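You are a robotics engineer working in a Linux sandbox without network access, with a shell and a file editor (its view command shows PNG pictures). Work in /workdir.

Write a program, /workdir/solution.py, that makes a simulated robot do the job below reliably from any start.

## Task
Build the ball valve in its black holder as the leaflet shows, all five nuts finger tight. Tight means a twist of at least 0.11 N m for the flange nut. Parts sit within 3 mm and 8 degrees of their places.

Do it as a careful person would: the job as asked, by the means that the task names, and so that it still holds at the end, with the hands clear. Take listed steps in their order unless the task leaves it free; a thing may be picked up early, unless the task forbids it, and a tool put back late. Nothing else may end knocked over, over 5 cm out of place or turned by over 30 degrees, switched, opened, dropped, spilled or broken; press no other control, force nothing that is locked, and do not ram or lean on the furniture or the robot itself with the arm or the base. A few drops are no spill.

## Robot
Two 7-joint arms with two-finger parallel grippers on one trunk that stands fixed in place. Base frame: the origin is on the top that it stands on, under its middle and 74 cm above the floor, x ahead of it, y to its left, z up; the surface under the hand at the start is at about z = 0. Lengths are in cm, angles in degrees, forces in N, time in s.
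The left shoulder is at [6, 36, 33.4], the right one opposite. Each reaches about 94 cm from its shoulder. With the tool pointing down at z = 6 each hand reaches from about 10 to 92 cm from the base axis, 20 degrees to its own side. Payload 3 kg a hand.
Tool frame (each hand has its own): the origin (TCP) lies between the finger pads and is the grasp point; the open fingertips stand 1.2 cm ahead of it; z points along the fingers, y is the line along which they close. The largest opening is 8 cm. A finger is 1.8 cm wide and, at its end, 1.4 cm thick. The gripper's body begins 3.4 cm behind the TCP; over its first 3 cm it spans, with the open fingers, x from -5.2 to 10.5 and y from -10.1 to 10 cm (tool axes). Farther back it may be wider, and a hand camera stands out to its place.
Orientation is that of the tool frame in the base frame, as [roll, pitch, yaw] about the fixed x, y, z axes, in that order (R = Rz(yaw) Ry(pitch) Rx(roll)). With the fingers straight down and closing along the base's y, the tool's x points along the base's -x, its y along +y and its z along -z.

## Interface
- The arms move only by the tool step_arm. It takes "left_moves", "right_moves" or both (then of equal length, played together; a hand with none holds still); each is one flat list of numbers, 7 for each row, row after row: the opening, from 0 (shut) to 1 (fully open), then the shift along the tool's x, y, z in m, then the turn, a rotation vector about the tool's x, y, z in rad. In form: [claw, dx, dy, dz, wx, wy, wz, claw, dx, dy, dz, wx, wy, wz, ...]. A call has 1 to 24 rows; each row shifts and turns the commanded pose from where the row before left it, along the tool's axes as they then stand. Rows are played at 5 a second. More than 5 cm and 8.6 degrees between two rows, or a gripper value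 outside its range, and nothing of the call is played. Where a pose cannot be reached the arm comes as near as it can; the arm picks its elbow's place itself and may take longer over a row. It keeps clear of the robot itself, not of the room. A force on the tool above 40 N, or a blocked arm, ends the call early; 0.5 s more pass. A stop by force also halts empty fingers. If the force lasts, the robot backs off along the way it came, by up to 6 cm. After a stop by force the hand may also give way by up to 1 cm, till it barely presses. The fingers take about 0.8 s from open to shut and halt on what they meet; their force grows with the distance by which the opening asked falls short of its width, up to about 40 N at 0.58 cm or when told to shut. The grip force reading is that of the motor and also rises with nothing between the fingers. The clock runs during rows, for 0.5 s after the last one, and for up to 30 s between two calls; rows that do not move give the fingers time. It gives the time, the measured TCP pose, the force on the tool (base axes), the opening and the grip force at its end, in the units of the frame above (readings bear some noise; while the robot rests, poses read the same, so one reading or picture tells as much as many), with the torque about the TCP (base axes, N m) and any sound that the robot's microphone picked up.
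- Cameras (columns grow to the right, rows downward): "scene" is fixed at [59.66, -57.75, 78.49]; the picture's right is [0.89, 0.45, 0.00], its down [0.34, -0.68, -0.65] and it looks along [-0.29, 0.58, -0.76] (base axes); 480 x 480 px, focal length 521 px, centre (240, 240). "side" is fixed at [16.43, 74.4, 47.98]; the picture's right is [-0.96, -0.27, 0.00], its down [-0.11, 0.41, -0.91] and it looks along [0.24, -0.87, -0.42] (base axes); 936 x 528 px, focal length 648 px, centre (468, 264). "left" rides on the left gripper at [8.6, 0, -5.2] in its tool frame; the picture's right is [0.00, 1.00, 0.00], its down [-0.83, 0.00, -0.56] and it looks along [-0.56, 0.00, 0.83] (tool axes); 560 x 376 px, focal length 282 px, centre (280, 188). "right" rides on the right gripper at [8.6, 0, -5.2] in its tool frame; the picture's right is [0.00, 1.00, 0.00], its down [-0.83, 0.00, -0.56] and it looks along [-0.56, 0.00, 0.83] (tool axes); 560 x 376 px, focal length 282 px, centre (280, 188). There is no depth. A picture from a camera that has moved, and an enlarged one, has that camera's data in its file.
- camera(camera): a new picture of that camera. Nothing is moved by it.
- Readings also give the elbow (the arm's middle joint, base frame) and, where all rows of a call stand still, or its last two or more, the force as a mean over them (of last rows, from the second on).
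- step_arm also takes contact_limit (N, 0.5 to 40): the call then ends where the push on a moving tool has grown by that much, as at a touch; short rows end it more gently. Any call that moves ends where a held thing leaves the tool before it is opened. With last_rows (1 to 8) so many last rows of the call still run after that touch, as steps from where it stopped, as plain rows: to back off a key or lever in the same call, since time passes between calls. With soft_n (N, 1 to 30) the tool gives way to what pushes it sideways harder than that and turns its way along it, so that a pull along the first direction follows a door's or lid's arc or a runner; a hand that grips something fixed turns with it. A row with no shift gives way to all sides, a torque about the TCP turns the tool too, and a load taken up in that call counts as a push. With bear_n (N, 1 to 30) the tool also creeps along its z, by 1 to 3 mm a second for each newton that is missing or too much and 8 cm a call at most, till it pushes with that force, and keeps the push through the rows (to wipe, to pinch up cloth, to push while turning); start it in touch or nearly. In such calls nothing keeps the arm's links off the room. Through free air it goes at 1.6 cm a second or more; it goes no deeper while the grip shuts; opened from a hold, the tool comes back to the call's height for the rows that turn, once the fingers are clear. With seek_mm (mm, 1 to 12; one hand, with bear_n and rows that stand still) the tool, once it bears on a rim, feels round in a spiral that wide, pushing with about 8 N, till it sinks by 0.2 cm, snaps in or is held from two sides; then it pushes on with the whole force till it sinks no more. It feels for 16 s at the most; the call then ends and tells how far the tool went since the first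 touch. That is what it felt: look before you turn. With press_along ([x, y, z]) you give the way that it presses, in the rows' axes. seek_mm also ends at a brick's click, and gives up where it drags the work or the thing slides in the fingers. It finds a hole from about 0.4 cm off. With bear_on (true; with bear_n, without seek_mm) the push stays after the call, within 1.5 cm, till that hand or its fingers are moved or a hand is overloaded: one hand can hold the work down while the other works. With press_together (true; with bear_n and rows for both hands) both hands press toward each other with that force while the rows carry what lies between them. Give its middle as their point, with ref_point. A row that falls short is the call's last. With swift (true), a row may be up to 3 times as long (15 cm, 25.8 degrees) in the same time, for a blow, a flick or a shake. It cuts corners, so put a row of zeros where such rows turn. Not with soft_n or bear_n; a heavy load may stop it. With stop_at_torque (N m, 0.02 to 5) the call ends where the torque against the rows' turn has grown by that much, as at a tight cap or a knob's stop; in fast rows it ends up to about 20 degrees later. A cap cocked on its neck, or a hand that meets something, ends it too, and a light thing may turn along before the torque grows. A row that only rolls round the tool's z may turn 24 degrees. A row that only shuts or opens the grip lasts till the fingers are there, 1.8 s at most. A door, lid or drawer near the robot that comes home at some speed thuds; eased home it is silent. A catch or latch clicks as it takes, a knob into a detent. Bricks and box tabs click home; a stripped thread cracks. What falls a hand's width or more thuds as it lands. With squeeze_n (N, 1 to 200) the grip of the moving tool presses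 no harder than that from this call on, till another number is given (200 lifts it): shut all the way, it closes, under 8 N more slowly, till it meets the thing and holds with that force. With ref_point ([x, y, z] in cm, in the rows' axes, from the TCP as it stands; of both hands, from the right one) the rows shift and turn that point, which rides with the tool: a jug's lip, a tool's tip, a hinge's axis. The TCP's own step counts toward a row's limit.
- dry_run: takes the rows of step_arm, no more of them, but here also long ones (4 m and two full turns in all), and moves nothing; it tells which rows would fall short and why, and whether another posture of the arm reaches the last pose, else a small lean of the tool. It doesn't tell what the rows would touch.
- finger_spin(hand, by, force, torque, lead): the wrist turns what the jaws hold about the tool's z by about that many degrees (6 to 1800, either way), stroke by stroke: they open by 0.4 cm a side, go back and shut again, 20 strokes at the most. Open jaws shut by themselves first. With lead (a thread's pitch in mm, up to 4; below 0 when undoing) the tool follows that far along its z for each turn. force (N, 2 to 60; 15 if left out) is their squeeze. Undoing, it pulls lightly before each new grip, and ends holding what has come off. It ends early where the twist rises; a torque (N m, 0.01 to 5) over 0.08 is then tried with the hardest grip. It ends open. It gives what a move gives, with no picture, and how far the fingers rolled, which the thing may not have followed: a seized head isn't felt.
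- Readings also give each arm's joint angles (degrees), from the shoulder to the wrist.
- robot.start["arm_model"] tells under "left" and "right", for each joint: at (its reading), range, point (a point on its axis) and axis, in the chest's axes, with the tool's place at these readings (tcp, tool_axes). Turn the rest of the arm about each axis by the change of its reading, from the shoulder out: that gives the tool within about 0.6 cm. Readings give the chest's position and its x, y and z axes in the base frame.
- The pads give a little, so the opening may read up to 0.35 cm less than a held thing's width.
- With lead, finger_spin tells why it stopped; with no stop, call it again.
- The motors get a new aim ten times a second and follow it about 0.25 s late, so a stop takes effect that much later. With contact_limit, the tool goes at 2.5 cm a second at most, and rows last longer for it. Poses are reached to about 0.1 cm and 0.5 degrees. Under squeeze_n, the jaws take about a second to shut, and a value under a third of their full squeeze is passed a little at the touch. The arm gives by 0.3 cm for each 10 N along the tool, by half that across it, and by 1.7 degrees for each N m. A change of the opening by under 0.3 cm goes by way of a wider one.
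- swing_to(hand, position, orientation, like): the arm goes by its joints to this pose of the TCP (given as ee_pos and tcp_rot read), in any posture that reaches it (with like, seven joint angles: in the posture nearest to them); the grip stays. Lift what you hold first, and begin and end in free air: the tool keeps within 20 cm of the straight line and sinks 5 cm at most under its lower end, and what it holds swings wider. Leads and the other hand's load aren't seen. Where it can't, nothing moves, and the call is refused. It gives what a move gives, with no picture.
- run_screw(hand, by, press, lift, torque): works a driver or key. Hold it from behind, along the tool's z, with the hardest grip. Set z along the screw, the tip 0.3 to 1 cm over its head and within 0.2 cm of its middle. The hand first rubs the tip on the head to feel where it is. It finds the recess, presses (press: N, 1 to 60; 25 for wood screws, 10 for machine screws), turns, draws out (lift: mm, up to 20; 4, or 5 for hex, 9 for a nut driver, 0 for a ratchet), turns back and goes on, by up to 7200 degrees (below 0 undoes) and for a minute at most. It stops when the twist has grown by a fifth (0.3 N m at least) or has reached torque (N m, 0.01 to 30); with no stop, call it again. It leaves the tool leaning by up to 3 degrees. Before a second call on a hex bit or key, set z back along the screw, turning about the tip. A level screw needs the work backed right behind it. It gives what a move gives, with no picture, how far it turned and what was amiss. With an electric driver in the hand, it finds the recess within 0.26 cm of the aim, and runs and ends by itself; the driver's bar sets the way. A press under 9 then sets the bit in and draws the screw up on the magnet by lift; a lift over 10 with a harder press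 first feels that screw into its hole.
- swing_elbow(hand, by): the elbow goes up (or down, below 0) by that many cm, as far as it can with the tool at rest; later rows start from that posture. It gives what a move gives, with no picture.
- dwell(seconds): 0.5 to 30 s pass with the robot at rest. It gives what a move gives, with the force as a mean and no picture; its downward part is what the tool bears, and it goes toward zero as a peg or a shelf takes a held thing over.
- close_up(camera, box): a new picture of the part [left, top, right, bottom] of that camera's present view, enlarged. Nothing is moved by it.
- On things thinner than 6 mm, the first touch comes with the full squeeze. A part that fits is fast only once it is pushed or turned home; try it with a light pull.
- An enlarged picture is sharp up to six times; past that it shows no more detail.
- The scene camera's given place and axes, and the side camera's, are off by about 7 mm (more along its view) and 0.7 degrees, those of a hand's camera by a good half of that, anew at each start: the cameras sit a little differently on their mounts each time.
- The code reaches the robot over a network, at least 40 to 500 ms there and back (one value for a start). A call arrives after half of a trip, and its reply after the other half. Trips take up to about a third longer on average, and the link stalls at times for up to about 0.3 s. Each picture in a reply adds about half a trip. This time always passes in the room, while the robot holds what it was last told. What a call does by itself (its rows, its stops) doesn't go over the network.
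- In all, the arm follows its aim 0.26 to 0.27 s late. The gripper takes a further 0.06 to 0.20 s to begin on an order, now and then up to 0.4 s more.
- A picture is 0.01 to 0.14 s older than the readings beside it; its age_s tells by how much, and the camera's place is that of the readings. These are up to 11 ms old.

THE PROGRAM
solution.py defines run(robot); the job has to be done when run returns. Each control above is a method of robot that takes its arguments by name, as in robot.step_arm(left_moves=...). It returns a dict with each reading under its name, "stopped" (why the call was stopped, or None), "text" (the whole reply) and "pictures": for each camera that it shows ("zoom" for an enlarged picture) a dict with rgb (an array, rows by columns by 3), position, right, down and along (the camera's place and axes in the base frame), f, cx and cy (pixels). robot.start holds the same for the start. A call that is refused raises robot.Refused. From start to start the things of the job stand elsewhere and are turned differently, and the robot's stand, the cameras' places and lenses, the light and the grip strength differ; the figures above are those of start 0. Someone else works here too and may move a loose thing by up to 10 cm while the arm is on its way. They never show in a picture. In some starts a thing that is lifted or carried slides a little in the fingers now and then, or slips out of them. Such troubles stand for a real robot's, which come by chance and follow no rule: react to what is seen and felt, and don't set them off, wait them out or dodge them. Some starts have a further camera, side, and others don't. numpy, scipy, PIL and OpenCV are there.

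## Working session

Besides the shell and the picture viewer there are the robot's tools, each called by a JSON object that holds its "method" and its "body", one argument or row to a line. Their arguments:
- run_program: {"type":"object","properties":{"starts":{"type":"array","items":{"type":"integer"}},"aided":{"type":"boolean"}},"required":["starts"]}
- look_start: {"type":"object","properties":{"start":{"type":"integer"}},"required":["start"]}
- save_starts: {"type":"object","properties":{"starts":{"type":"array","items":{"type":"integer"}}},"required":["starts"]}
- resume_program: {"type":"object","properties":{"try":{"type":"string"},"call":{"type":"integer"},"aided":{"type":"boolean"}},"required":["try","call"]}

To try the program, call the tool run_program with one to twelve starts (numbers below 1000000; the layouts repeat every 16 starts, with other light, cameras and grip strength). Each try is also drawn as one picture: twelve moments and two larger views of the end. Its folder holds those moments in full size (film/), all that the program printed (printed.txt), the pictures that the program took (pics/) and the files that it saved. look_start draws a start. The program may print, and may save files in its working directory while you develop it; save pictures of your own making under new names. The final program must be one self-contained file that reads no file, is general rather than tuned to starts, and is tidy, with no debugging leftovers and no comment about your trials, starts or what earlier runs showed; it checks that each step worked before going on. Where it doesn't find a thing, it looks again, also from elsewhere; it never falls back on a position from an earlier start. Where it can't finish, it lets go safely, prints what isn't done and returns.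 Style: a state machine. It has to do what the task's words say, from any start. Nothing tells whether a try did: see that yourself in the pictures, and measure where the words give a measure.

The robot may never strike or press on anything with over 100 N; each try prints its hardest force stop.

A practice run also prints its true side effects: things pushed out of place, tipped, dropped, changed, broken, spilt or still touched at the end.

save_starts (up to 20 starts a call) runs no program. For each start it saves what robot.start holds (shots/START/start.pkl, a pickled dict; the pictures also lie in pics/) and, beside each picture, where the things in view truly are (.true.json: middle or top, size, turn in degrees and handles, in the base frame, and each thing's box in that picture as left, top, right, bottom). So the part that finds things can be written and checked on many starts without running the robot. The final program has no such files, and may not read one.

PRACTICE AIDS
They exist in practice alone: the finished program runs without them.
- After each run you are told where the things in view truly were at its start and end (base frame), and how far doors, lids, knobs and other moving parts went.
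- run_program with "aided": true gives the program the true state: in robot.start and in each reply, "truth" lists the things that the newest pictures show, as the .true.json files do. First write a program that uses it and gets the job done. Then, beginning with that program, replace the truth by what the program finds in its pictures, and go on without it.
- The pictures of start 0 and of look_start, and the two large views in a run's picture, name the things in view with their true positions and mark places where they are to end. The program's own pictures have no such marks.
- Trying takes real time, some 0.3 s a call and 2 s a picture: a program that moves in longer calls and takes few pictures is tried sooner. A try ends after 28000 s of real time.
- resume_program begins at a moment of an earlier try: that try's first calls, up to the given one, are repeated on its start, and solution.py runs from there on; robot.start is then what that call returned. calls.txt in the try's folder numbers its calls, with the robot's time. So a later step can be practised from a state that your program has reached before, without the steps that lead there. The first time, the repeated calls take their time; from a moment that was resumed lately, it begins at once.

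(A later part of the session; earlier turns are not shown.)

```bash
cd /workdir; sed -n 200,235p src/e_finding.py; sed -n '/^class Shape/,$p' src/b_shapes.py | head -120; cat dev/vis.py | sed -n 1,60p | cut -c1-220
```

```text
    def covers(self, point, margin):
        shape, pose = self.body
        return shape.depth(apply(inverse(pose), point * [1, 1, 0] + np.outer(np.arange(0, 12, 0.3), Z))).max() > -margin


def guess(kinds, views, point, radius, ground):
    return Spot(point, {kind: locate(kind, views, point, radius, ground) for kind in kinds})


def find_spots(views, area, known, wanted, ground):
    """The spots in these views that are not known yet, as guesses among the wanted kinds.

    area holds points that cover the part of the table that counts.
    """
    def showing(point):
        shown = [view for view in views if view.shows(point[None], 8)[0]]
        return sorted(shown, key=lambda view: np.linalg.norm(view.project(point) - view.centre))[:2]

    def strongest_knots():
        return sorted((knot for view in views for knot in knots(view)
                       if np.linalg.norm(area - knot[1], axis=1).min() < 3), key=lambda knot: -knot[0])

    found = []
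    for kind in [kind for kind in (GASKET, LEVER, BONNET) if kind in wanted]:
        if kind is BONNET:
            points = [point for _, point in strongest_knots()]
        else:
            points = [point for view in views for point in blobs(view, kind.colour, 5, 1.3)[:1]]
        spots = [guess([kind], showing(point), point, 1.5, ground) for point in points[:25] if showing(point)]
        best = max(spots, key=lambda spot: spot.merit(kind), default=None)
        if best and best.kind:
            found.append(best)
            for view in views:
                view.mask(kind.shape.solids, best.pose, 3)
    small = [kind for kind in wanted if kind not in (GASKET, LEVER, BONNET)]
    for strength, point in strongest_knots():
class Shape:
    """A rigid body made of slabs."""

    def __init__(self, slabs, spacing=0.15):
        self.slabs = self.solids = slabs
        self.spacing = spacing
        self.rims = np.concatenate([slab.rims(spacing) for slab in slabs], axis=1)
        self.hull = np.vstack([slab.hull() for slab in slabs])
        self.middles = np.array([apply(slab.pose, [*slab.outline.middle, (slab.low + slab.high) / 2]) for slab in slabs])
        self.sizes = np.array([np.hypot(slab.outline.size, (slab.high - slab.low) / 2) for slab in slabs])
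        self._sketches = {}

    def depth(self, points):
        return np.max([slab.depth(points) for slab in self.solids], axis=0)

    def hides(self, points, eye):
        hidden = np.zeros(len(points), bool)
        rays, toward = unit(points - eye), self.middles - eye
        misses = (toward * toward).sum(1) - np.maximum(rays @ toward.T, 0).max(0, initial=0) ** 2
        for k in np.flatnonzero(misses < self.sizes ** 2):
            hidden |= self.slabs[k].hides(points, eye)
        return hidden

    def contours(self, eye):
        return [slab.uprights(eye, self.spacing) for slab in self.slabs if "s" in slab.edges]

    def edges(self, eye):
        """Points and tangents of the edges that show from the eye, all in the body's frame."""
        points, tangents, sides, faces = np.concatenate([self.rims] + self.contours(eye), axis=1)
        sight = eye - points
        facing = ((sight * sides).sum(1) > 0) | ((sight * faces).sum(1) > 0)
        points, tangents = points[facing], tangents[facing]
        shown = ~self.hides(points, eye)
        return points[shown], tangents[shown]

    def sketch(self, eye):
        """Nearly the same for a distant eye, but remembered."""
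        key = tuple(np.round(12 * unit(eye)))
        if key not in self._sketches:
            self._sketches[key] = np.array(self.edges(35 * unit(key)), np.float32)
        return self._sketches[key]


class BallShape(Shape):
    """Slabs around a sphere that is bored along x."""

    def __init__(self, slabs, radius, bore):
        super().__init__(slabs)
        self.radius = radius
        self.flat = np.sqrt(radius ** 2 - bore ** 2 / 4)
        self.solids = slabs + [Slab(circle(2 * radius), -1.4, 1.4)]
        for side in (90, -90):
            rim = Slab(circle(2 * radius), 0, self.flat, (circle(bore),), "h", turn(Y, side)).rims(self.spacing)
            rim[2] = rim[0]
            self.rims = np.concatenate([self.rims, rim], axis=1)
        girth = Slab(circle(2 * radius), 0, 0, pose=turn(Y, 90)).hull()
        self.hull = np.vstack([self.hull, self.rims[0], girth])

    def hides(self, points, eye):
        ray = unit(eye - points)
        nearest = points + ray * np.maximum(-(points * ray).sum(1), 0)[:, None]
        inside = np.linalg.norm(nearest, axis=1) < self.radius - 0.02
        return super().hides(points, eye) | (inside & (np.abs(nearest[:, 0]) < self.flat))

    def contours(self, eye):
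        axes = align(Z, unit(eye))[:3, :3]
        rise = min(self.radius / np.linalg.norm(eye), 0.9)
        around = circle(2).sample(self.spacing / self.radius)[1]
        normals = np.c_[around * np.sqrt(1 - rise ** 2), np.full(len(around), rise)] @ axes.T
        tangents = np.c_[-around[:, 1], around[:, 0], np.zeros(len(around))] @ axes.T
        facing = np.outer(np.where(np.abs(normals[:, 0]) * self.radius < self.flat, 1, -1), eye)
        return super().contours(eye) + [np.stack([self.radius * normals, tangents, facing, facing])]


import sys,pickle,glob,os,time
_src=''.join(open(f).read() for f in sorted(glob.glob('/workdir/src/*.py')))
open('/workdir/dev/_all.py','w').write(_src)
exec(compile(_src,'/workdir/dev/_all.py','exec'))
sys.path.insert(0,'/workdir/dev')
from tile import tile
np.set_printoptions(precision=3,suppress=True,linewidth=170)
def load(f,mount=None):
    p=pickle.load(open(f,'rb')); v=View(p,mount); v.raw=p; v.name=f; return v
def draw(v,items,k=1,crop=None):
    im=cv2.resize(v.rgb,None,fx=k,fy=k,interpolation=cv2.INTER_CUBIC)
    for sh,T in items:
        P,px,n=v.model_edges(sh,T)
        for q in px: cv2.circle(im,tuple(np.round(((q+.5)*k-.5)*8).astype(int)),6,(255,0,255),-1,cv2.LINE_AA,3)
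    return im
from scipy.spatial import cKDTree
def dimfit(mk,d,T,views,spread,reaches=(.4,.3,.2,.12,.08,.06,.05,.04,.04),fixed=(),sd=.1):
    d=dict(d); names=[k for k in d if k not in fixed]; d0=dict(d)
    T=fit(mk(d),T,views,spread,(.5,.4,.3,.2)); 
    for reach in reaches:
        sh=mk(d); S2={k:mk({**d,k:d[k]+1e-6}) for k in names}; rows=[]
        for v in views:
            P,px,n=v.model_edges(sh,T); lim=max(2.5,reach*v.scale(T[:3,3])); off,ww=v.match(px,n,lim); S=v.sensitivity(P,n)
            j=np.zeros((len(P),len(names))); eye=apply(inverse(T),v.eye)
            A=np.concatenate([sh.rims]+sh.contours(eye),1)[0]; idx=cKDTree(A).query(apply(inverse(T),P))[1]
            for k,nm in enumerate(names):
                Bq=np.concatenate([S2[nm].rims]+S2[nm].contours(eye),1)[0]
                if len(Bq)==len(A): j[:,k]=(((Bq-A)[idx]/1e-6)@T[:3,:3].T*S).sum(1)
            rows.append(np.c_[np.c_[S,np.cross(P-T[:3,3],S),j,off]/lim,ww])
        r=np.vstack(rows); sc=np.r_[spread[:3],np.radians(spread[3:]),[sd]*len(names)]
        x=robust_solve(r[:,:-2]*sc,r[:,-2],r[:,-1],r[:,-2])*sc
        T=nudged(T,x[:6])
        for k,nm in enumerate(names): d[nm]+=x[6+k]
    print(" pose",T[:3,3],T[:3,2],round(yaw_of(T),1),round(tilt_of(T),1),'sup %.2f'%support(mk(d),T,views),{k:round(float(x),3) for k,x in d.items()})
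    return d,T
def lv(run,i):
    p=pickle.load(open(f'/workdir/runs/{run}/v{i:03d}.pkl','rb')); R=p['reported']
    v=View(dict(rgb=p['rgb'],f=p['f'],cx=p['centre'][0]+.5,cy=p['centre'][1]+.5,position=R[:3,3],right=R[:3,0],down=R[:3,1],along=R[:3,2])); v.pose=p['pose']; v.raw=p; v.id=i
    v.mask(finger_blocks(p['opening']),v.reported@inverse(CAMERA)); return v
RUNS={s:f'014_start{s}' for s in (1,2,3,4,5,6,7,10,11,12,14,15)}; RUNS.update({0:'013_start0',13:'013_start13'})
NAME={'valve seat':'seat','valve ball':'ball','bonnet gasket':'gasket','valve bonnet':'bonnet','flange nut':'nut','valve lever':'lever'}
def bench(s):
    B=pickle.load(open(f'/workdir/runs/{RUNS[s]}/bench.pkl','rb')); V=[lv(RUNS[s],i) for i in B['ids']]
    for v,m in zip(V,B['masks']): v.masked=m
    B['views']=V; B['parts']=[(NAME.get(t['name'],t['name']),np.array(t['centre']),t) for t in B['truth'] if NAME.get(t['name'],t['name']) in [k.name for k in KINDS]]
    return B
```

```bash
cd /workdir; sed -n '/^\[208 /,/^\[223 /p' runs/029_start79/log.txt | cut -c1-330; sed -n 208,224p runs/029_start79/calls.txt; echo; sed -n '/PICK gasket/,/it slipped out/p' runs/029_start74/log.txt | cut -c1-250; echo;  sed -n '/PICK lever/,/it has moved/p' runs/029_start70/log.txt | cut -c1-250|head; grep -B6 "cannot be reached" runs/029_start66/log.txt | cut -c1-250
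```

```text
[208 387s]   shut -> 1.13 G 37 [-0.5, -0.6, 0.0]
[208 387s]   gripped 1.13 refit [ 0.01  0.01 -0.02] err [-0.04  0.06  0.08] F [-0.5, -0.6, 0.0]
[211 390s]   held v52 same [3.13 0.   5.05] open 1.13 | [ 1.1 -0.   2.2]
[211 390s] PUT_DOWN ball cpu 67 real 382 rss 315
[223 416s]   survey 145 gask1.17(-32,5) leve1.24(29,5) bonn1.05(-7,-14) glan0.98(11,2) pack0.90(7,-12) nut1.08(45,-10) nut1.04(18,-1) stee0.97(-20,6) nut1.10(31,-5) thru0.73(-17,1) nut0.89(-24,-11) nut1.11(34,-20) nut0.79(25,-33) nut1.01(18,-21)
208 387.2 s step_arm
209 388.6 s step_arm
210 389.5 s step_arm
211 389.6 s close_up
212 392.7 s swing_to
213 394.8 s swing_to
214 395.2 s dry_run
215 399.9 s step_arm
216 401.6 s step_arm
217 403.8 s step_arm
218 407.4 s swing_to
219 410.7 s swing_to
220 414.4 s swing_to
221 414.5 s close_up
222 416.1 s swing_to
223 416.2 s close_up
224 421.3 s swing_to

[253 450s] PICK gasket cpu 62 real 412 rss 284
[253 450s]   approach 0 None
[256 462s]   approach 5 #0 right cost 2.3 lean 1 yaw 158 lift 0.00 w 2.25
[261 468s]   shut -> 2.19 G 22 [0.4, 1.2, 2.3]
[261 468s]   gripped 2.19 refit [-0.   -0.   -0.01] err [-0.12 -0.12 -0.06] F [0.4, 1.2, 2.3]
[272 490s]   survey 145 leve1.31(31,-1) bonn0.99(-2,-19) glan0.98(34,13) pack1.05(8,-16) nut1.12(7,-12) nut0.92(29,19) nut0.94(43,-2) nut1.10(13,-16) nut1.08(-6,12) gask0.98(-30,4) stee1.09(-20,8)
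[272 490s]   PRINT gasket: it slipped out
[276 498s] PICK gasket cpu 75 real 449 rss 284
[276 498s]   approach 0 None
[282 522s]   approach 6 #0 right cost 2.9 lean 19 yaw 159 lift 0.12 w 2.25
[288 529s]   shut -> 2.19 G 22 [0.4, -0.8, 4.5]
[288 529s]   gripped 2.19 refit [ 0.01 -0.   -0.02] err [-0.08 -0.06 -0.17] F [0.4, -0.8, 4.5]
[291 531s]   held v72 same [-0.07  3.37  0.88] open 2.19 | [-0.   3.3  0.8]
[291 531s] PUT_DOWN gasket cpu 79 real 469 rss 284
[297 546s]    ! step_arm ['touch']
[298 547s] FIND gasket cpu 80 real 480 rss 284
[303 553s]   examine gasket True [73, 74] [-17.46 -22.51   0.08] yaw 149.9 tilt 0.0 {'gasket': 1.05} | gasket [-17.5 -22.5   0.1] y-29 t0
[303 553s] PICK gasket cpu 81 real 485 rss 284
[306 560s]   approach 2 #0 right cost 2.0 lean 0 yaw 60 lift 0.35 w 5.60
[310 565s]    ! step_arm ['touch']
[312 568s]   shut -> 5.54 G 22 [-0.4, -1.0, 4.5]
[312 568s]   gripped 5.54 refit [ 0.01  0.   -0.  ] err [-0.08  0.04 -0.09] F [-0.4, -1.0, 4.5]
[315 570s]   held v76 same [ 3.08 -0.    1.13] open 5.54 | [ 3. -0.  1.]
[315 570s] CARRY gasket cpu 82 real 495 rss 284
[319 577s]   held v77 same [ 3.08 -0.    1.13] open 5.54 | [ 3.  -0.1  1.1]
[319 577s] INSERT gasket cpu 83 real 502 rss 284
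[322 584s]    ! step_arm ['touch']
[322 584s]   in h 1.47 off [-0.04 -0.13] F [0.1, 0.0, -0.7] T [0.01, 0.03, -0.05]
[323 586s] CHECK gasket cpu 83 real 507 rss 284
[327 588s]   stem [78, 79] top [ 0.02  0.02 13.15] yaw 1.5 | ball [-0.   0.   7.4] y179 t0
[327 588s]   placed [78, 79] [ 0.08 -0.06  6.44] yaw 0.5 tilt 0.4 h 0.04 merit 1.10 | gasket [-0.   0.   6.4] y0 t0
[327 588s] TICK_OFF gasket cpu 83 real 510 rss 284
[327 588s] FIND bonnet cpu 83 real 510 rss 285
[332 596s]   examine bonnet True [80, 81] [ -1.51 -18.6    0.73] yaw 69.1 tilt 0.0 {'bonnet': 1.01} | bonnet [ -1.5 -18.6   1.6] y-110 t0
[332 596s] PICK bonnet cpu 85 real 516 rss 285
[335 603s]   approach 6 #0 right cost 1.3 lean 20 yaw -156 lift 0.00 w 2.80
[340 609s]   shut -> 2.78 G 22 [-0.2, 0.2, 0.1]
[340 609s]   gripped 2.78 refit [ 0.   -0.01  0.04] err [0.12 0.07 0.09] F [-0.2, 0.2, 0.1]
[343 611s]   held v83 same [0.71 0.   2.41] open 2.78 | [ 0.5 -0.   1.7]
[343 611s] CARRY bonnet cpu 86 real 528 rss 285
[347 618s]   held v84 same [0.71 0.   2.41] open 2.78 | [ 0.5 -0.   1.7]
[347 618s] INSERT bonnet cpu 87 real 535 rss 285
[348 618s]   stem [85] top [-0.05  0.02 13.15] yaw -0.8 | ball [-0.   0.   7.4] y179 t0
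[352 630s]    ! step_arm ['touch']
[352 630s]   NOT IN h 2.04 off [-0.05  0.11] F [1.2, -0.9, -3.3] T [-0.04, -0.02, 0.02]
[354 635s]   held v86 same [0.71 0.   2.41] open 2.78 | [ 0.5 -0.   1.6]
[355 635s]   stem [87] top [-0.1   0.02 13.15] yaw -9.0 | ball [-0.   0.   7.4] y179 t0
[359 650s]   in h 0.19 off [-0.01  0.03] F [0.4, 0.2, -4.7] T [-0.02, -0.03, -0.01]
[359 650s]   in h 0.19 off [-0.01  0.03] F [0.4, 0.2, -4.7] T [-0.02, -0.03, -0.01]
[360 651s] CHECK bonnet cpu 88 real 568 rss 285
[364 654s]   stem [88, 89] top [-0.02  0.07 13.15] yaw -1.2 | ball [-0.   0.   7.4] y179 t0
[364 654s]   placed [88, 89] [-0.01 -0.01  7.33] yaw -0.2 tilt 0.4 h 0.03 merit 1.17 | bonnet [-0.   0.   8.1] y-179 t0
[364 654s] TICK_OFF bonnet cpu 88 real 570 rss 285
[364 654s] FIND nut cpu 88 real 570 rss 285
[372 676s]   examine nut True [90, 91] [  6.95 -11.9    0.6 ] yaw 108.8 tilt 0.0 {'nut': 1.15} | nut [  6.9 -11.9   0.6] y-41 t0
[372 676s] PICK nut cpu 91 real 582 rss 285
[375 684s]   approach 6 #0 left cost 0.9 lean 0 yaw 139 lift 0.00 w 1.30
[380 690s]   shut -> 1.26 G 22 [1.0, 0.5, 0.2]
[380 690s]   gripped 1.26 refit [ 0.01  0.   -0.  ] err [-0.03  0.    0.  ] F [1.0, 0.5, 0.2]
[383 692s]   held v93 same [0.02 0.   1.  ] open 1.26 | [0.1 0.  0.9]
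[383 692s] CARRY nut cpu 92 real 591 rss 285
[387 699s]   held v94 same [0.02 0.   1.  ] open 1.26 | [0.1 0.  1. ]
[387 699s] INSERT nut cpu 92 real 598 rss 285
[390 705s]    ! step_arm ['touch']
[390 705s]   in h 0.80 off [ 0.05 -0.01] F [0.1, 1.1, 0.2] T [-0.03, -0.04, -0.04]
[390 705s]   in h 0.80 off [ 0.05 -0.01] F [0.1, 1.1, 0.2] T [-0.03, -0.04, -0.04]
[391 707s] CHECK nut cpu 93 real 605 rss 285
[395 710s]   stem [95, 96] top [-0.01  0.1  13.15] yaw -0.9 | ball [-0.   0.   7.4] y179 t0
[395 710s]   placed [95, 96] [3.52 2.   8.89] yaw 58.6 tilt 1.1 h 0.91 merit 1.26 | nut [3.5 1.9 8.8] y-29 t0
[395 710s] SCREW nut cpu 93 real 608 rss 285
[399 718s]   approach 2 #0 left cost 1.9 lean 0 yaw -70 lift 0.91 w 1.30
[403 723s]   nut v97 [3.52 1.92 8.89] yaw 59.7 tilt 0.2 h 0.91 | nut [3.5 1.9 8.8] y-29 t0 
[406 739s]   spin (60.0, 1.1) False
[407 739s]   nut v98 [3.52 1.89 8.69] yaw 16.6 tilt 0.1 h 0.71 | nut [3.5 1.9 8.7] y-12 t0 
[410 756s]   spin (60.0, 1.1) False
[411 756s]   nut v99 [3.48 1.93 8.6 ] yaw 50.4 tilt 0.3 h 0.62 | nut [3.5 1.9 8.6] y21 t0 
[414 773s]   spin (60.0, 1.1) False
[415 773s]   nut v100 [3.53 1.88 8.46] yaw 50.3 tilt 0.1 h 0.48 | nut [3.5 1.9 8.4] y20 t0 
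[418 789s]   spin (60.0, 1.1) False
[419 789s]   nut v101 [3.53 1.89 8.33] yaw 52.4 tilt 0.2 h 0.35 | nut [3.5 1.9 8.3] y22 t0 
[422 806s]   spin (60.0, 1.1) False
[423 806s]   nut v102 [3.53 1.88 8.2 ] yaw -1.0 tilt 0.2 h 0.22 | nut [3.5 1.9 8.2] y29 t0 
[426 822s]   spin (60.0, 1.1) False
[427 822s]   nut v103 [3.53 1.87 8.09] yaw 50.8 tilt 0.2 h 0.11 | nut [3.5 1.9 8.1] y21 t0 
[430 828s]   tighten False need 0.170 given 13 rolled 19.8 open 1.28 G 22 F [-2.7, 3.3, 1.7]
[433 830s]   nut v105 [3.44 1.83 8.14] yaw 32.3 tilt 0.1 h 0.16 | nut [3.5 1.9 8.1] y2 t0 
[436 850s]   spin (60.0, 1.1) False
[437 850s]   nut v106 [3.55 1.85 8.05] yaw 60.2 tilt 0.3 h 0.07 | nut [3.5 1.9 8. ] y-28 t0 
[439 856s]    ! step_arm ['touch']
[440 857s]   tighten True need 0.170 given 18 rolled 11.7 open 1.22 G 22 F [0.6, 0.7, 0.6]
[441 857s]   nut v107 [3.5  1.88 8.07] yaw -8.5 tilt 0.4 h 0.09 | nut [3.5 1.9 8. ] y-37 t0 
[443 862s]    ! step_arm ['touch']
[444 863s]   tighten True need 0.170 given 18 rolled 3.8 open 1.29 G 22 F [0.8, 0.2, 0.2]
[445 863s]   nut v108 [3.48 1.92 8.06] yaw 50.4 tilt 0.2 h 0.08 | nut [3.5 1.9 8. ] y-38 t0 
[446 865s] TICK_OFF nut cpu 95 real 762 rss 285
[446 865s] FIND nut cpu 95 real 762 rss 285
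[451 872s]   examine nut True [109, 110] [ 13.12 -16.09   0.6 ] yaw 112.7 tilt 0.0 {'nut': 1.23} | nut [ 13.1 -16.1   0.6] y-156 t0
[451 872s] PICK nut cpu 98 real 769 rss 285
[454 880s]   approach 6 #0 left cost 0.8 lean 0 yaw -97 lift 0.00 w 1.30
[459 886s]   shut -> 1.25 G 22 [-0.4, 1.0, 0.3]
[459 886s]   gripped 1.25 refit [ 0.01 -0.   -0.01] err [ 0.04  0.06 -0.08] F [-0.4, 1.0, 0.3]
[462 888s]   held v112 same [-0.04  0.    1.08] open 1.29 | [-0.1  0.   1.2]
[462 888s] CARRY nut cpu 99 real 779 rss 285
[466 895s]   held v113 same [-0.04  0.    1.08] open 1.27 | [-0.1 -0.   1.2]
[466 895s] INSERT nut cpu 99 real 784 rss 285
[469 901s]    ! step_arm ['touch']
[469 901s]   in h 0.94 off [-0.03  0.04] F [0.6, 1.1, 0.8] T [-0.01, 0.02, 0.02]
[469 901s]   in h 0.94 off [-0.03  0.04] F [0.6, 1.1, 0.8] T [-0.01, 0.02, 0.02]
[470 902s] CHECK nut cpu 99 real 792 rss 285
[474 905s]   stem [114, 115] top [-0.08 -0.   13.15] yaw -0.5 | ball [-0.1  0.   7.4] y179 t0
[474 905s]   placed [114, 115] [-3.53 -1.95  8.79] yaw 0.4 tilt 0.9 h 0.81 merit 1.29 | nut [-3.5 -1.9  8.8] y-149 t0
[474 905s] SCREW nut cpu 100 real 794 rss 285
[478 911s]   approach 2 #0 left cost 1.4 lean 0 yaw -60 lift 0.81 w 1.30
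[482 915s]   nut v116 [-3.5  -1.89  8.78] yaw 0.9 tilt 0.2 h 0.80 | nut [-3.5 -1.9  8.8] y-149 t0 
[485 932s]   spin (60.0, 1.1) False
[486 932s]   nut v117 [-3.52 -1.91  8.65] yaw 4.3 tilt 0.2 h 0.67 | nut [-3.5 -1.9  8.7] y-145 t0 
[489 949s]   spin (60.0, 1.1) False
[490 949s]   nut v118 [-3.51 -1.92  8.54] yaw 3.9 tilt 0.1 h 0.56 | nut [-3.5 -1.9  8.5] y-145 t0 
[493 966s]   spin (60.0, 1.1) False
[494 966s]   nut v119 [-3.52 -1.91  8.4 ] yaw 8.3 tilt 0.2 h 0.42 | nut [-3.5 -1.9  8.4] y-141 t0 
[497 982s]   spin (60.0, 1.1) False
[498 982s]   nut v120 [-3.5  -1.92  8.3 ] yaw 2.4 tilt 0.0 h 0.32 | nut [-3.5 -1.9  8.3] y-147 t0 
[501 999s]   spin (60.0, 1.1) False
[502 999s]   nut v121 [-3.5  -1.9   8.17] yaw 4.4 tilt 0.4 h 0.19 | nut [-3.5 -1.9  8.2] y-145 t0 
[505 1015s]   spin (60.0, 1.1) False
[506 1015s]   nut v122 [-3.48 -1.91  8.09] yaw 13.0 tilt 0.1 h 0.11 | nut [-3.5 -1.9  8. ] y-137 t0 
[509 1024s]   tighten False need 0.170 given 13 rolled 20.1 open 1.24 G 22 F [-3.9, -0.5, -0.1]
[510 1024s]   nut v123 [-3.5  -1.89  8.06] yaw -4.3 tilt 0.4 h 0.08 | nut [-3.5 -1.9  8. ] y-153 t0 
[513 1044s]   spin (60.0, 1.1) False
[514 1044s]   nut v124 [-3.46 -1.91  8.08] yaw 56.4 tilt 0.1 h 0.10 | nut [-3.5 -1.9  8. ] y-153 t0 
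[516 1048s]    ! step_arm ['touch']
[517 1050s]   tighten True need 0.170 given 14 rolled 8.1 open 1.26 G 22 F [0.1, -0.4, 0.0]
[518 1050s]   nut v125 [-3.53 -1.88  8.07] yaw 51.2 tilt 0.3 h 0.09 | nut [-3.5 -1.9  8. ] y-157 t0 
[520 1053s]    ! step_arm ['touch']
[521 1054s]   tighten True need 0.170 given 14 rolled 3.4 open 1.27 G 22 F [-0.5, 0.5, 0.2]
[522 1054s]   nut v126 [-3.48 -1.92  8.1 ] yaw 51.2 tilt 0.2 h 0.12 | nut [-3.5 -1.9  8. ] y-158 t0 
[523 1056s] TICK_OFF nut cpu 102 real 944 rss 285
[523 1056s] FIND nut cpu 102 real 944 rss 285
[528 1061s]   examine nut True [127, 128] [-6.43 11.77  0.59] yaw 80.4 tilt 0.0 {'nut': 1.31} | nut [-6.4 11.8  0.6] y51 t0
[528 1061s] PICK nut cpu 105 real 950 rss 285
[531 1069s]   approach 6 #0 left cost 0.8 lean 0 yaw -10 lift 0.00 w 1.30
[536 1075s]   shut -> 1.28 G 22 [0.0, 0.1, 0.1]
[536 1075s]   gripped 1.28 refit [-0.01 -0.01  0.02] err [ 0.06 -0.    0.03] F [0.0, 0.1, 0.1]
[539 1078s]   held v130 same [-0.07 -0.    0.97] open 1.28 | [-0.1  0.   0.9]
[539 1078s] CARRY nut cpu 105 real 959 rss 285
[543 1084s]   held v131 same [-0.07 -0.    0.97] open 1.28 | [-0.1 -0.   1. ] [-3.2 -1.8  3.8]
[543 1084s] INSERT nut cpu 106 real 966 rss 285
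[546 1090s]    ! step_arm ['touch']
[546 1090s]   in h 0.81 off [-0.    0.01] F [-0.3, 0.3, -0.1] T [0.01, 0.0, 0.01]
[546 1090s]   in h 0.81 off [-0.    0.01] F [-0.3, 0.3, -0.1] T [0.01, 0.0, 0.01]
[547 1091s] CHECK nut cpu 106 real 973 rss 285
[551 1094s]   stem [132, 133] top [-0.03 -0.04 13.15] yaw -0.8 | ball [-0.   0.   7.4] y179 t0
[551 1094s]   placed [132, 133] [ 3.5  -1.99  8.85] yaw 0.5 tilt 2.8 h 0.87 merit 1.20 | nut [ 3.5 -1.9  8.8] y90 t0
[551 1094s] SCREW nut cpu 106 real 976 rss 285
[555 1102s]   approach 2 #0 left cost 1.9 lean 0 yaw -110 lift 0.87 w 1.30
[559 1107s]   nut v134 [ 3.52 -1.94  8.83] yaw 0.2 tilt 0.2 h 0.85 | nut [ 3.5 -1.9  8.8] y90 t0 
[562 1123s]   spin (60.0, 1.1) False
[563 1123s]   nut v135 [ 3.5  -1.91  8.7 ] yaw 15.1 tilt 0.2 h 0.72 | nut [ 3.5 -1.9  8.7] y105 t0 
[566 1140s]   spin (60.0, 1.1) False
[567 1140s]   nut v136 [ 3.5  -1.95  8.58] yaw 29.9 tilt 0.2 h 0.60 | nut [ 3.5 -1.9  8.6] y120 t0 
[570 1157s]   spin (60.0, 1.1) False
[571 1157s]   nut v137 [ 3.51 -1.88  8.47] yaw 37.7 tilt 0.2 h 0.49 | nut [ 3.5 -1.9  8.4] y128 t0 
[574 1174s]   spin (60.0, 1.1) False
[575 1174s]   nut v138 [ 3.51 -1.94  8.33] yaw 12.4 tilt 0.3 h 0.35 | nut [ 3.5 -1.9  8.3] y162 t0 
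[578 1191s]   spin (60.0, 1.1) False
[579 1191s]   nut v139 [ 3.51 -1.96  8.22] yaw 19.5 tilt 0.1 h 0.24 | nut [ 3.5 -1.9  8.2] y169 t0 
[582 1208s]   spin (60.0, 1.1) False
[583 1208s]   nut v140 [ 3.53 -1.94  8.13] yaw 11.1 tilt 0.1 h 0.15 | nut [ 3.5 -1.9  8.1] y161 t0 
[586 1214s]   tighten False need 0.170 given 13 rolled 20.0 open 1.22 G 22 F [-3.0, -1.6, 0.6]
[587 1214s]   nut v141 [ 3.5  -1.92  8.1 ] yaw -8.6 tilt 0.3 h 0.12 | nut [ 3.5 -1.9  8.1] y141 t0 
[590 1232s]   spin (60.0, 1.1) False
[591 1232s]   nut v142 [ 3.52 -1.93  8.09] yaw 23.0 tilt 0.1 h 0.11 | nut [ 3.5 -1.9  8. ] y87 t0 
[594 1239s]   tighten False need 0.170 given 26 rolled 20.2 open 1.26 G 22 F [0.1, 0.0, 0.5]
[595 1239s]   nut v143 [ 3.5  -1.92  8.06] yaw -2.6 tilt 0.2 h 0.08 | nut [ 3.5 -1.9  8. ] y87 t0 
[598 1259s]   spin (60.0, 1.1) False
[599 1259s]   nut v144 [ 3.51 -1.95  8.05] yaw 57.1 tilt 0.3 h 0.07 | nut [ 3.5 -1.9  8. ] y87 t0 
[601 1264s]    ! step_arm ['touch']
[602 1265s]   tighten True need 0.170 given 30 rolled 11.1 open 1.28 G 22 F [-0.5, 1.0, -0.4]
[603 1265s]   nut v145 [ 3.51 -1.86  8.08] yaw 48.4 tilt 0.4 h 0.10 | nut [ 3.5 -1.9  8. ] y79 t0 
[605 1268s]    ! step_arm ['touch']
[606 1270s]   tighten True need 0.170 given 30 rolled 3.8 open 1.27 G 22 F [0.0, 0.0, 0.0]
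[607 1270s]   nut v146 [ 3.49 -1.92  8.04] yaw 47.1 tilt 0.4 h 0.06 | nut [ 3.5 -1.9  8. ] y77 t0 
[608 1271s] TICK_OFF nut cpu 108 real 1159 rss 285
[608 1271s] FIND nut cpu 108 real 1159 rss 285
[615 1286s]   examine nut True [147, 148] [43.13 -2.14  0.59] yaw -145.0 tilt 0.0 {'nut': 1.29} | nut [43.1 -2.1  0.6] y125 t0
[615 1286s] PICK nut cpu 111 real 1170 rss 285
[618 1294s]   approach 6 #0 right cost 2.7 lean 30 yaw -55 lift 0.00 w 1.30
[623 1300s]   shut -> 1.28 G 22 [0.1, -0.2, 0.3]
[623 1300s]   gripped 1.28 refit [ 0.   -0.    0.01] err [-0.02  0.05 -0.02] F [0.1, -0.2, 0.3]
[626 1303s]   held v150 same [-0.43  0.    1.06] open 1.28 | [-0.4 -0.1  1.1]
[626 1303s] CARRY nut cpu 113 real 1181 rss 285
[630 1310s]   held v151 same [-0.43  0.    1.06] open 1.28 | [1.1 1.9 4.9] [-0.4 -0.   1. ]
[630 1310s] INSERT nut cpu 113 real 1187 rss 285
[633 1315s]    ! step_arm ['touch']
[633 1315s]   NOT IN h 1.19 off [0.13 0.  ] F [-0.8, -0.4, -1.2] T [-0.03, 0.02, 0.01]
[634 1322s]    ! step_arm ['the right tool went since the first touch: [0.0, -0.06, -0.01]', 'stopped in row 2 (right hand): it sank and bears again, or is held from two sides; the commanded pose is now the measured one']
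[634 1322s]   in h 0.80 off [ 0.08 -0.04] F [-0.6, -1.6, 0.8] T [-0.08, 0.01, 0.01]
[635 1323s] CHECK nut cpu 113 real 1207 rss 285
[639 1326s]   stem [152, 153] top [ 0.05  0.01 13.15] yaw 0.3 | ball [-0.   0.   7.4] y179 t0
< truncated lines 223-268 >
...olled 2.8 open 1.29 G 22 F [0.6, -1.0, 0.1]
[730 1525s]   nut v170 [ 3.49 -1.92  8.06] yaw 46.1 tilt 0.3 h 0.08 | nut [ 3.5 -1.9  8. ] y76 t0 
[732 1528s]    ! step_arm ['touch']
[733 1530s]   tighten True need 0.170 given 0 rolled 3.0 open 1.26 G 22 F [-0.1, 0.2, 0.4]
[734 1530s]   nut v171 [ 3.48 -1.95  8.05] yaw 47.0 tilt 0.1 h 0.07 | nut [ 3.5 -2.   8. ] y75 t0 
[735 1531s] FIND packing ring cpu 117 real 1418 rss 285
[742 1543s]   examine packing ring True [172, 173] [  8.11 -16.15   0.36] yaw 90.0 tilt 0.0 {'packin': 1.04} | packin [  8.1 -16.1   0.4] y99 t0
[742 1543s] PICK packing ring cpu 120 real 1427 rss 285
[745 1550s]   approach 6 #0 left cost 0.8 lean 0 yaw 90 lift 0.00 w 2.00
[750 1556s]   shut -> 1.91 G 22 [0.6, -0.4, 0.5]
[750 1556s]   gripped 1.91 refit [0.02 0.   0.03] err [-0.    0.14  0.09] F [0.6, -0.4, 0.5]
[753 1559s]   held v175 same [0.   0.   0.89] open 1.91 | [0.1 0.  0.9]
[753 1559s] CARRY packing ring cpu 121 real 1437 rss 285
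[757 1565s]   held v176 same [0.   0.   0.89] open 1.91 | [-0.  -0.   0.9]
[757 1565s] INSERT packing ring cpu 122 real 1442 rss 285
[758 1565s]   stem [177] top [ 0.11  0.05 13.16] yaw -1.8 | ball [-0.   0.   7.4] y178 t0
[761 1574s]    ! step_arm ['touch']
[761 1574s]   NOT IN h 2.02 off [0.03 0.02] F [0.5, 0.4, 0.4] T [0.0, 0.03, 0.02]
[763 1578s]   held v178 same [0.   0.   0.89] open 1.91 | [-0.   0.   0.9]
[764 1578s]   stem [179] top [ 0.11  0.03 13.15] yaw -1.7 | ball [-0.   0.   7.4] y178 t0
[767 1586s]    ! step_arm ['touch']
[767 1586s]   NOT IN h 2.86 off [0.08 0.03] F [0.8, 1.2, -0.3] T [0.0, -0.01, 0.01]
[768 1590s]    ! step_arm ['the left tool went since the first touch: [-0.08, 0.13, -0.92]', 'stopped in row 2 (left hand): it sank and bears again, or is held from two sides; the commanded pose is now the measured one']
[768 1590s]   in h 1.12 off [-0.06  0.07] F [0.3, -0.3, -0.5] T [0.0, 0.04, -0.01]
[769 1591s] CHECK packing ring cpu 122 real 1473 rss 285
[773 1594s]   stem [180, 181] top [ 0.05  0.04 13.15] yaw -2.2 | ball [-0.   0.   7.4] y178 t0
[773 1594s]   placed [180, 181] [0.04 0.04 9.96] yaw -0.0 tilt 5.9 h 1.09 merit 1.04 | packin [-0.   0.   9.9] y128 t6
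[776 1599s]   stem [180, 181, 182] top [ 0.03  0.03 13.15] yaw -2.1 | ball [-0.   0.   7.4] y178 t0
[776 1599s]   placed [180, 181, 182] [0.01 0.02 9.89] yaw -0.0 tilt 5.9 h 1.02 merit 1.01 | packin [-0.   0.   9.9] y128 t6
[778 1603s]   stem [180, 181, 182, 183] top [ 0.01  0.01 13.14] yaw -1.9 | ball [-0.   0.   7.4] y178 t0
[778 1603s]   placed [180, 181, 182, 183] [-0.    0.01  9.85] yaw 0.0 tilt 4.8 h 0.98 merit 1.01 | packin [-0.   0.   9.9] y128 t6
[780 1606s]   stem [180, 181, 182, 183, 184] top [ 0.03  0.02 13.14] yaw -1.3 | ball [-0.   0.   7.4] y178 t0
[780 1606s]   placed [180, 181, 182, 183, 184] [0.01 0.01 9.84] yaw 0.0 tilt 4.4 h 0.97 merit 1.01 | packin [-0.   0.   9.9] y128 t6
[780 1606s] PICK packing ring cpu 124 real 1484 rss 285
[783 1611s]   approach 6 #0 left cost 1.5 lean 4 yaw 15 lift 0.13 w 2.00
[788 1617s]   shut -> 1.94 G 22 [0.3, 3.1, 1.1]
[788 1617s]   gripped 1.94 refit [ 0.01 -0.01  0.01] err [-0.14 -0.03  0.01] F [0.3, 3.1, 1.1]
[791 1621s]   held v186 same [0.13 0.   1.1 ] open 1.94 | [0.  0.  1.1]
[791 1621s] CARRY packing ring cpu 125 real 1499 rss 285
[795 1627s]   held v187 same [0.13 0.   1.1 ] open 1.94 | [ 0.1 -0.   1.1]
[795 1627s] INSERT packing ring cpu 125 real 1505 rss 285
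[796 1627s]   stem [188] top [ 0.06  0.01 13.15] yaw -1.1 | ball [-0.   0.   7.4] y178 t0
[800 1638s]   in h 0.99 off [0.04 0.  ] F [-1.4, 0.4, -0.2] T [-0.01, -0.02, -0.02]
[801 1640s] CHECK packing ring cpu 126 real 1517 rss 285
[805 1642s]   stem [189, 190] top [ 0.03 -0.01 13.15] yaw -0.9 | ball [-0.   0.   7.4] y178 t0
[805 1642s]   placed [189, 190] [-0.01 -0.04  8.86] yaw 0.0 tilt 0.2 h -0.01 merit 0.87 | packin [-0.   0.   8.8] y124 t0
[805 1642s] TICK_OFF packing ring cpu 126 real 1520 rss 285
[805 1642s] FIND gland bush cpu 126 real 1520 rss 285
[812 1656s]   examine gland bush True [191, 192] [33.75 12.96  0.61] yaw -119.9 tilt 0.0 {'gland ': 1.01} | gland  [33.7 13.   0.6] y-2 t0
[812 1656s] PICK gland bush cpu 128 real 1529 rss 285
[815 1663s]   approach 6 #0 right cost 1.0 lean 0 yaw 0 lift 0.00 w 2.73
[820 1669s]   shut -> 2.72 G 22 [0.2, -0.3, 0.3]
[820 1669s]   gripped 2.72 refit [0.04 0.   0.03] err [ 0.09 -0.01 -0.01] F [0.2, -0.3, 0.3]
[823 1672s]   held v194 same [-0.09 -0.    1.16] open 2.72 | [-0.1  0.   1.1]
[823 1672s] CARRY gland bush cpu 129 real 1538 rss 285
[827 1678s]   held v195 same [-0.09 -0.    1.16] open 2.72 | [-0.   0.   1.1]
[827 1678s] INSERT gland bush cpu 130 real 1544 rss 285
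[828 1678s]   stem [196] top [ 0.09  0.   13.15] yaw -2.1 | ball [-0.   0.   7.4] y178 t0
[832 1690s]   in h 0.07 off [0.03 0.11] F [0.2, -1.1, -1.5] T [-0.02, 0.03, -0.03]
[833 1691s] CHECK gland bush cpu 130 real 1557 rss 285
[837 1694s]   stem [197, 198] top [ 0.04 -0.01 13.15] yaw -0.3 | ball [-0.   0.   7.4] y178 t0
[837 1694s]   placed [197, 198] [ 0.01 -0.02  9.91] yaw 0.0 tilt 0.4 h 0.01 merit 0.81 | gland  [-0.   0.   9.9] y101 t0
[837 1694s] TICK_OFF gland bush cpu 130 real 1560 rss 285
[837 1694s] SQUARE_UP lever cpu 130 real 1560 rss 285
[841 1700s]   approach 4 #0 right cost 0.2 lean 0 yaw 90 lift 0.00 w 0.81
[845 1706s]   shut -> 0.79 G 22 [0.8, 0.5, 0.2]
[848 1709s] FIND lever cpu 131 real 1570 rss 285
[853 1716s]   examine lever True [199, 200] [31.22 -1.19  1.28] yaw -8.7 tilt 0.0 {'lever': 1.25} | lever [28.9 -0.8  1.3] y-8 t0
[853 1716s] PICK lever cpu 135 real 1581 rss 285
[859 1736s]   approach 3 #0 left cost 2.3 lean 10 yaw -99 lift 0.33 w 1.93
[864 1742s]   shut -> 1.94 G 22 [0.3, -0.2, 0.5]
[864 1742s]   gripped 1.94 refit [ 0.02 -0.02 -0.02] err [-0.07  0.05 -0.1 ] F [0.3, -0.2, 0.5]
[867 1744s]   held v202 same [4.33 0.   1.81] open 1.94 | [-0.5 -0.1  0.9]
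[867 1744s] CARRY lever cpu 136 real 1599 rss 285
[873 1757s]   held v203 same [4.33 0.   1.81] open 1.94 | [-0.5  0.   0.9]
[873 1757s] INSERT lever cpu 137 real 1609 rss 285
[874 1757s]   stem [204] top [-0.01 -0.04 13.15] yaw -0.0 | ball [-0.   0.   7.4] y-179 t0
[877 1766s]    ! step_arm ['touch']
[877 1766s]   in h 0.31 off [0.06 0.09] F [1.2, -0.4, -0.7] T [-0.02, -0.01, -0.01]
[878 1768s] CHECK lever cpu 137 real 1623 rss 285
[882 1770s]   stem [205, 206] top [ 0.09  0.   13.15] yaw -0.0 | ball [-0.   0.   7.4] y-179 t1
[882 1770s]   placed [205, 206] [ 7.38 -0.   10.68] yaw 0.1 tilt 4.4 h 0.19 merit 1.14 | lever [ 5.   0.  10.6] y0 t7
[882 1770s] TICK_OFF lever cpu 138 real 1628 rss 285
[882 1770s] FIND steel washer cpu 138 real 1628 rss 285
[887 1778s]   examine steel washer True [207, 208] [-20.     7.85   0.87] yaw 90.0 tilt 0.0 {'steel ': 1.05} | steel  [-20.    7.9   0.9] y5 t0
[887 1778s] PICK steel washer cpu 140 real 1634 rss 285
[890 1786s]   approach 6 #0 left cost 2.5 lean 0 yaw -150 lift 0.16 w 2.15
[894 1791s]    ! step_arm ['touch']
[896 1794s]   shut -> 2.15 G 23 [-0.3, 0.1, 4.3]
[896 1794s]   gripped 2.15 refit [ 0.   -0.02 -0.03] err [ 0.1   0.07 -0.16] F [-0.3, 0.1, 4.3]
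[899 1796s]   held v210 same [-0.1   0.    1.22] open 2.15 | [-0.   0.   1.2]
[899 1796s] CARRY steel washer cpu 141 real 1647 rss 285
[903 1802s]   held v211 same [-0.1   0.    1.22] open 2.15 | [-0.1 -0.   1.2]
[903 1802s] INSERT steel washer cpu 142 real 1653 rss 285
[904 1802s]   stem [212] top [ 0.11  0.08 13.15] yaw -0.0 | ball [-0.   0.   7.4] y-179 t1
[907 1808s]    ! step_arm ['touch']
[907 1808s]   NOT IN h 1.25 off [ 0.08 -0.03] F [0.1, 0.9, -0.2] T [-0.03, 0.0, 0.02]
[909 1810s]   held v213 MOVED [ 0.   -0.02 -0.12] rot [ -0.  -25.6  -0. ] [-0.1  -0.02  1.09] open 2.15 | [-0.1  0.   1.1]
[909 1810s] CARRY steel washer cpu 142 real 1665 rss 285
[913 1816s]   held v214 same [-0.1  -0.02  1.09] open 2.15 | [-0.1  0.   1.1]
[913 1816s] INSERT steel washer cpu 143 real 1670 rss 285
[914 1816s]   stem [215] top [ 0.11  0.04 13.15] yaw -0.0 | ball [-0.   0.   7.4] y-179 t1
[917 1823s]   in h 0.82 off [-0.03 -0.03] F [-1.0, 0.3, 0.1] T [-0.01, -0.02, 0.04]
[918 1824s] CHECK steel washer cpu 143 real 1681 rss 285
[922 1827s]   stem [216, 217] top [ 0.11  0.02 13.15] yaw -0.0 | ball [-0.   0.   7.4] y-179 t1
[922 1827s]   placed [216, 217] [ 0.11  0.   11.7 ] yaw -0.0 tilt 0.0 h 0.00 merit 0.96 | steel  [ 0.1  0.  11.8] y-38 t7
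[922 1827s] TICK_OFF steel washer cpu 143 real 1684 rss 285
[922 1827s] FIND nut cpu 143 real 1684 rss 285
[929 1844s]   examine nut True [218, 219] [29.12 18.72  0.57] yaw -119.0 tilt 0.0 {'nut': 1.14} | nut [29.1 18.7  0.6] y27 t0
[929 1844s] PICK nut cpu 146 real 1696 rss 285
[932 1852s]   approach 6 #0 right cost 1.6 lean 20 yaw 91 lift 0.00 w 1.30
[937 1858s]   shut -> 1.26 G 22 [-0.8, -0.5, 3.2]
[937 1858s]   gripped 1.26 refit [ 0.02  0.   -0.  ] err [ 0.08 -0.07 -0.  ] F [-0.8, -0.5, 3.2]
[940 1861s]   held v221 same [ 0.2 -0.   1. ] open 1.26 | [0.1 0.1 1. ]
[940 1861s] CARRY nut cpu 147 real 1708 rss 285
[944 1868s]   held v222 same [ 0.2 -0.   1. ] open 1.26 | [0.1 0.  1.1]
[944 1868s] INSERT nut cpu 148 real 1716 rss 285
[945 1868s]   stem [223] top [ 0.07 -0.14 13.15] yaw -0.0 | ball [-0.   0.   7.4] y-179 t1
[948 1874s]    ! step_arm ['touch']
[948 1874s]   in h 0.91 off [0.11 0.  ] F [2.3, 2.2, -3.3] T [0.11, 0.01, 0.0]
[948 1874s]   in h 0.91 off [0.11 0.  ] F [2.3, 2.2, -3.3] T [0.11, 0.01, 0.0]
[949 1876s] CHECK nut cpu 148 real 1728 rss 285
[953 1879s]   stem [224, 225] top [-0.02 -0.1  13.15] yaw -0.0 | ball [-0.   0.   7.4] y-179 t1
[953 1879s]   placed [224, 225] [ 0.08 -0.03 13.07] yaw 0.1 tilt 1.6 h 0.67 merit 1.21 | nut [ 0.1  0.  13.1] y91 t1
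[953 1879s] STEADY nut cpu 148 real 1732 rss 285
[958 1886s]   lever v227 yaw -0.2 [ 7.34 -0.05 10.31] yaw -0.2 tilt 6.6 | ball [-0.   0.   7.4] y-179 t1; lever [ 5.   0.  10.6] y0 t7
[961 1893s]   approach 8 #0 right cost 1.6 lean 58 yaw 106 lift 0.00 w 3.00
[966 1900s] SCREW nut cpu 151 real 1747 rss 285
[969 1905s]   approach 4 #0 left cost 1.7 lean 0 yaw -150 lift 0.67 w 1.30
[973 1910s]   nut v228 [ 0.1   0.   13.23] yaw 61.0 tilt 0.1 h 0.83 | nut [ 0.1  0.  13.1] y91 t1 ball [-0.   0.   7.4] y-178 t1; lever [ 5.   0.  10.6] y0 t6
[976 1927s]   spin (60.0, 1.1) False
[977 1927s]   nut v229 [ 0.05 -0.02 13.14] yaw 41.6 tilt 0.1 h 0.74 | nut [ 0.1  0.  13. ] y138 t1 ball [-0.   0.   7.4] y-178 t1; lever [ 5.   0.  10.6] y0 t7
[980 1944s]   spin (60.0, 1.1) False
[981 1944s]   nut v230 [ 0.06 -0.03 13.01] yaw 21.5 tilt 0.2 h 0.61 | nut [ 0.1  0.  12.9] y-179 t1 ball [-0.   0.   7.4] y-178 t1; lever [ 5.   0.1 10.6] y1 t7
[984 1961s]   spin (60.0, 1.1) False
[985 1961s]   nut v231 [ 0.06 -0.02 12.85] yaw 52.2 tilt 0.1 h 0.45 | nut [ 0.1  0.  12.8] y-155 t1 ball [-0.   0.   7.4] y-178 t1; lever [ 5.   0.  10.6] y1 t7
[988 1978s]   spin (60.0, 1.1) False
[989 1978s]   nut v232 [ 0.08  0.01 12.74] yaw 31.3 tilt 0.1 h 0.34 | nut [ 0.1  0.  12.7] y-118 t0 ball [-0.   0.   7.4] y-178 t0; lever [ 5.   0.1 10.6] y1 t6
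[992 1994s]   spin (60.0, 1.1) False
[993 1994s]   nut v233 [ 0.05 -0.04 12.57] yaw 21.1 tilt 0.1 h 0.17 | nut [ 0.1  0.  12.6] y-117 t1 ball [-0.   0.   7.4] y-178 t1; lever [ 5.   0.1 10.6] y1 t7
[996 2011s]   spin (60.0, 1.1) False
[997 2011s]   nut v234 [ 0.05 -0.04 12.47] yaw 21.4 tilt 0.1 h 0.07 | nut [ 0.1  0.  12.4] y-117 t1 ball [-0.   0.   7.4] y178 t1; lever [ 5.   0.1 10.9] y0 t3
[1000 2016s]   tighten False need 0.170 given 13 rolled 19.8 open 1.27 G 22 F [0.4, 0.3, 0.6]
[1001 2016s]   nut v235 [ 0.08 -0.04 12.47] yaw -0.1 tilt 0.1 h 0.07 | nut [ 0.1  0.  12.4] y-144 t0 ball [-0.   0.   7.4] y178 t0; lever [ 5.   0.1 10.9] y0 t2
[1004 2034s]   spin (60.0, 1.1) False
[1005 2034s]   nut v236 [ 0.03 -0.06 12.46] yaw 21.7 tilt 0.1 h 0.06 | nut [ 0.1  0.  12.4] y84 t1 ball [-0.   0.   7.4] y176 t1; lever [ 5.  0. 11.] y0 t1
[1008 2042s]   tighten False need 0.170 given 26 rolled 20.0 open 1.25 G 22 F [-0.2, 0.2, -0.6]
[1009 2042s]   nut v237 [ 0.08 -0.03 12.46] yaw 54.8 tilt 0.0 h 0.06 | nut [ 0.1  0.  12.4] y84 t1 ball [-0.   0.   7.4] y176 t1; lever [ 5.  0. 11.] y0 t1
[1012 2062s]   spin (60.0, 1.1) False
[1013 2062s]   nut v238 [ 0.05 -0.05 12.43] yaw 14.7 tilt 0.1 h 0.03 | nut [ 0.1  0.  12.4] y81 t1 ball [-0.   0.   7.4] y176 t1; lever [ 5.   0.  11.1] y0 t1
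[1016 2068s]   tighten False need 0.170 given 39 rolled 20.2 open 1.27 G 22 F [-0.3, 0.8, 2.1]
[1017 2068s]   nut v239 [ 0.07 -0.04 12.44] yaw 48.3 tilt 0.1 h 0.04 | nut [ 0.1  0.  12.4] y84 t1 ball [-0.   0.   7.4] y178 t1; lever [ 5.   0.2 11. ] y3 t1
[1020 2088s]   spin (60.0, 1.1) False
[1021 2088s]   nut v240 [ 0.05 -0.03 12.42] yaw 45.2 tilt 0.1 h 0.02 | nut [ 0.1  0.  12.4] y80 t1 ball [-0.   0.   7.4] y175 t1; lever [ 5.  0. 11.] y0 t1
[1024 2096s]   tighten False need 0.170 given 52 rolled 19.6 open 1.27 G 22 F [1.5, 0.2, 3.4]
[1025 2096s]   nut v241 [ 0.08 -0.06 12.45] yaw 29.6 tilt 0.3 h 0.05 | nut [ 0.1  0.  12.4] y60 t1 ball [-0.   0.   7.4] y175 t1; lever [ 5.  0. 11.] y0 t1
[1028 2117s]   spin (60.0, 1.1) False
[1029 2117s]   nut v242 [ 0.08 -0.01 12.43] yaw 23.0 tilt 0.1 h 0.03 | nut [ 0.1  0.  12.4] y60 t1 ball [-0.   0.   7.4] y175 t1; lever [ 5.  0. 11.] y0 t1
[1031 2121s]    ! step_arm ['touch']
[1032 2122s]   tighten True need 0.170 given 52 rolled 6.1 open 1.26 G 22 F [0.3, 0.2, 0.9]
[1033 2122s]   nut v243 [ 0.07 -0.03 12.43] yaw 16.7 tilt 0.0 h 0.03 | nut [ 0.1  0.  12.4] y54 t1 ball [-0.   0.   7.4] y175 t1; lever [ 5.  0. 11.] y0 t1
[1035 2125s]    ! step_arm ['touch']
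[1036 2127s]   tighten True need 0.170 given 52 rolled 2.0 open 1.28 G 22 F [1.4, 0.1, -0.1]
[1037 2127s]   nut v244 [ 0.08 -0.02 12.46] yaw 20.3 tilt 0.2 h 0.06 | nut [ 0.1  0.  12.4] y50 t1 ball [-0.   0.   7.4] y175 t1; lever [ 5.  0. 11.] y0 t1
[1038 2128s] TICK_OFF nut cpu 154 real 2153 rss 285
[1038 2128s] FINISH  cpu 154 real 2153 rss 285
[1048 2146s]   lever v246 yaw -0.1 [ 7.37 -0.04 11.01] yaw -0.1 tilt 2.0 | ball [-0.   0.   7.4] y175 t1; lever [ 5.  0. 11.] y0 t1
[1050 2154s]   PRINT The valve is built.
[1050 2154s]   PRINT left: 0 sim 2154 cpu 157

[775 1493s] PICK lever cpu 121 real 1436 rss 289
[775 1493s]   approach 0 None
[778 1503s]   approach 4 #0 left cost 2.0 lean 1 yaw -82 lift 0.26 w 1.93
[783 1509s]   shut -> 2.12 G 22 [0.5, -0.4, -0.1]
[783 1509s]   gripped 2.12 refit [-0.01 -0.01 -0.05] err [-0.05 -0.   -0.01] F [0.5, -0.4, -0.1]
[786 1511s]   held v185 same [4.57 0.   0.48] open 2.12 | [-0.4  0.1  0.4]
[786 1511s] PUT_DOWN lever cpu 124 real 1448 rss 289
[792 1526s] FIND lever cpu 124 real 1458 rss 289
[797 1532s]   examine lever True [186, 187] [-37.34  22.7    0.47] yaw 130.3 tilt 0.0 {'lever': 1.2} | lever [-35.9  20.9   0.5] y129 t0
[797 1532s] PICK lever cpu 127 real 1464 rss 289
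[825 1546s]   approach 0 None
[825 1546s]   approach 0 None
[825 1546s]   approach 0 None
[825 1546s]   approach 0 None
[825 1546s]   approach 0 None
[825 1546s]   approach 0 None
[825 1546s]   PRINT steel washer: it cannot be reached
```

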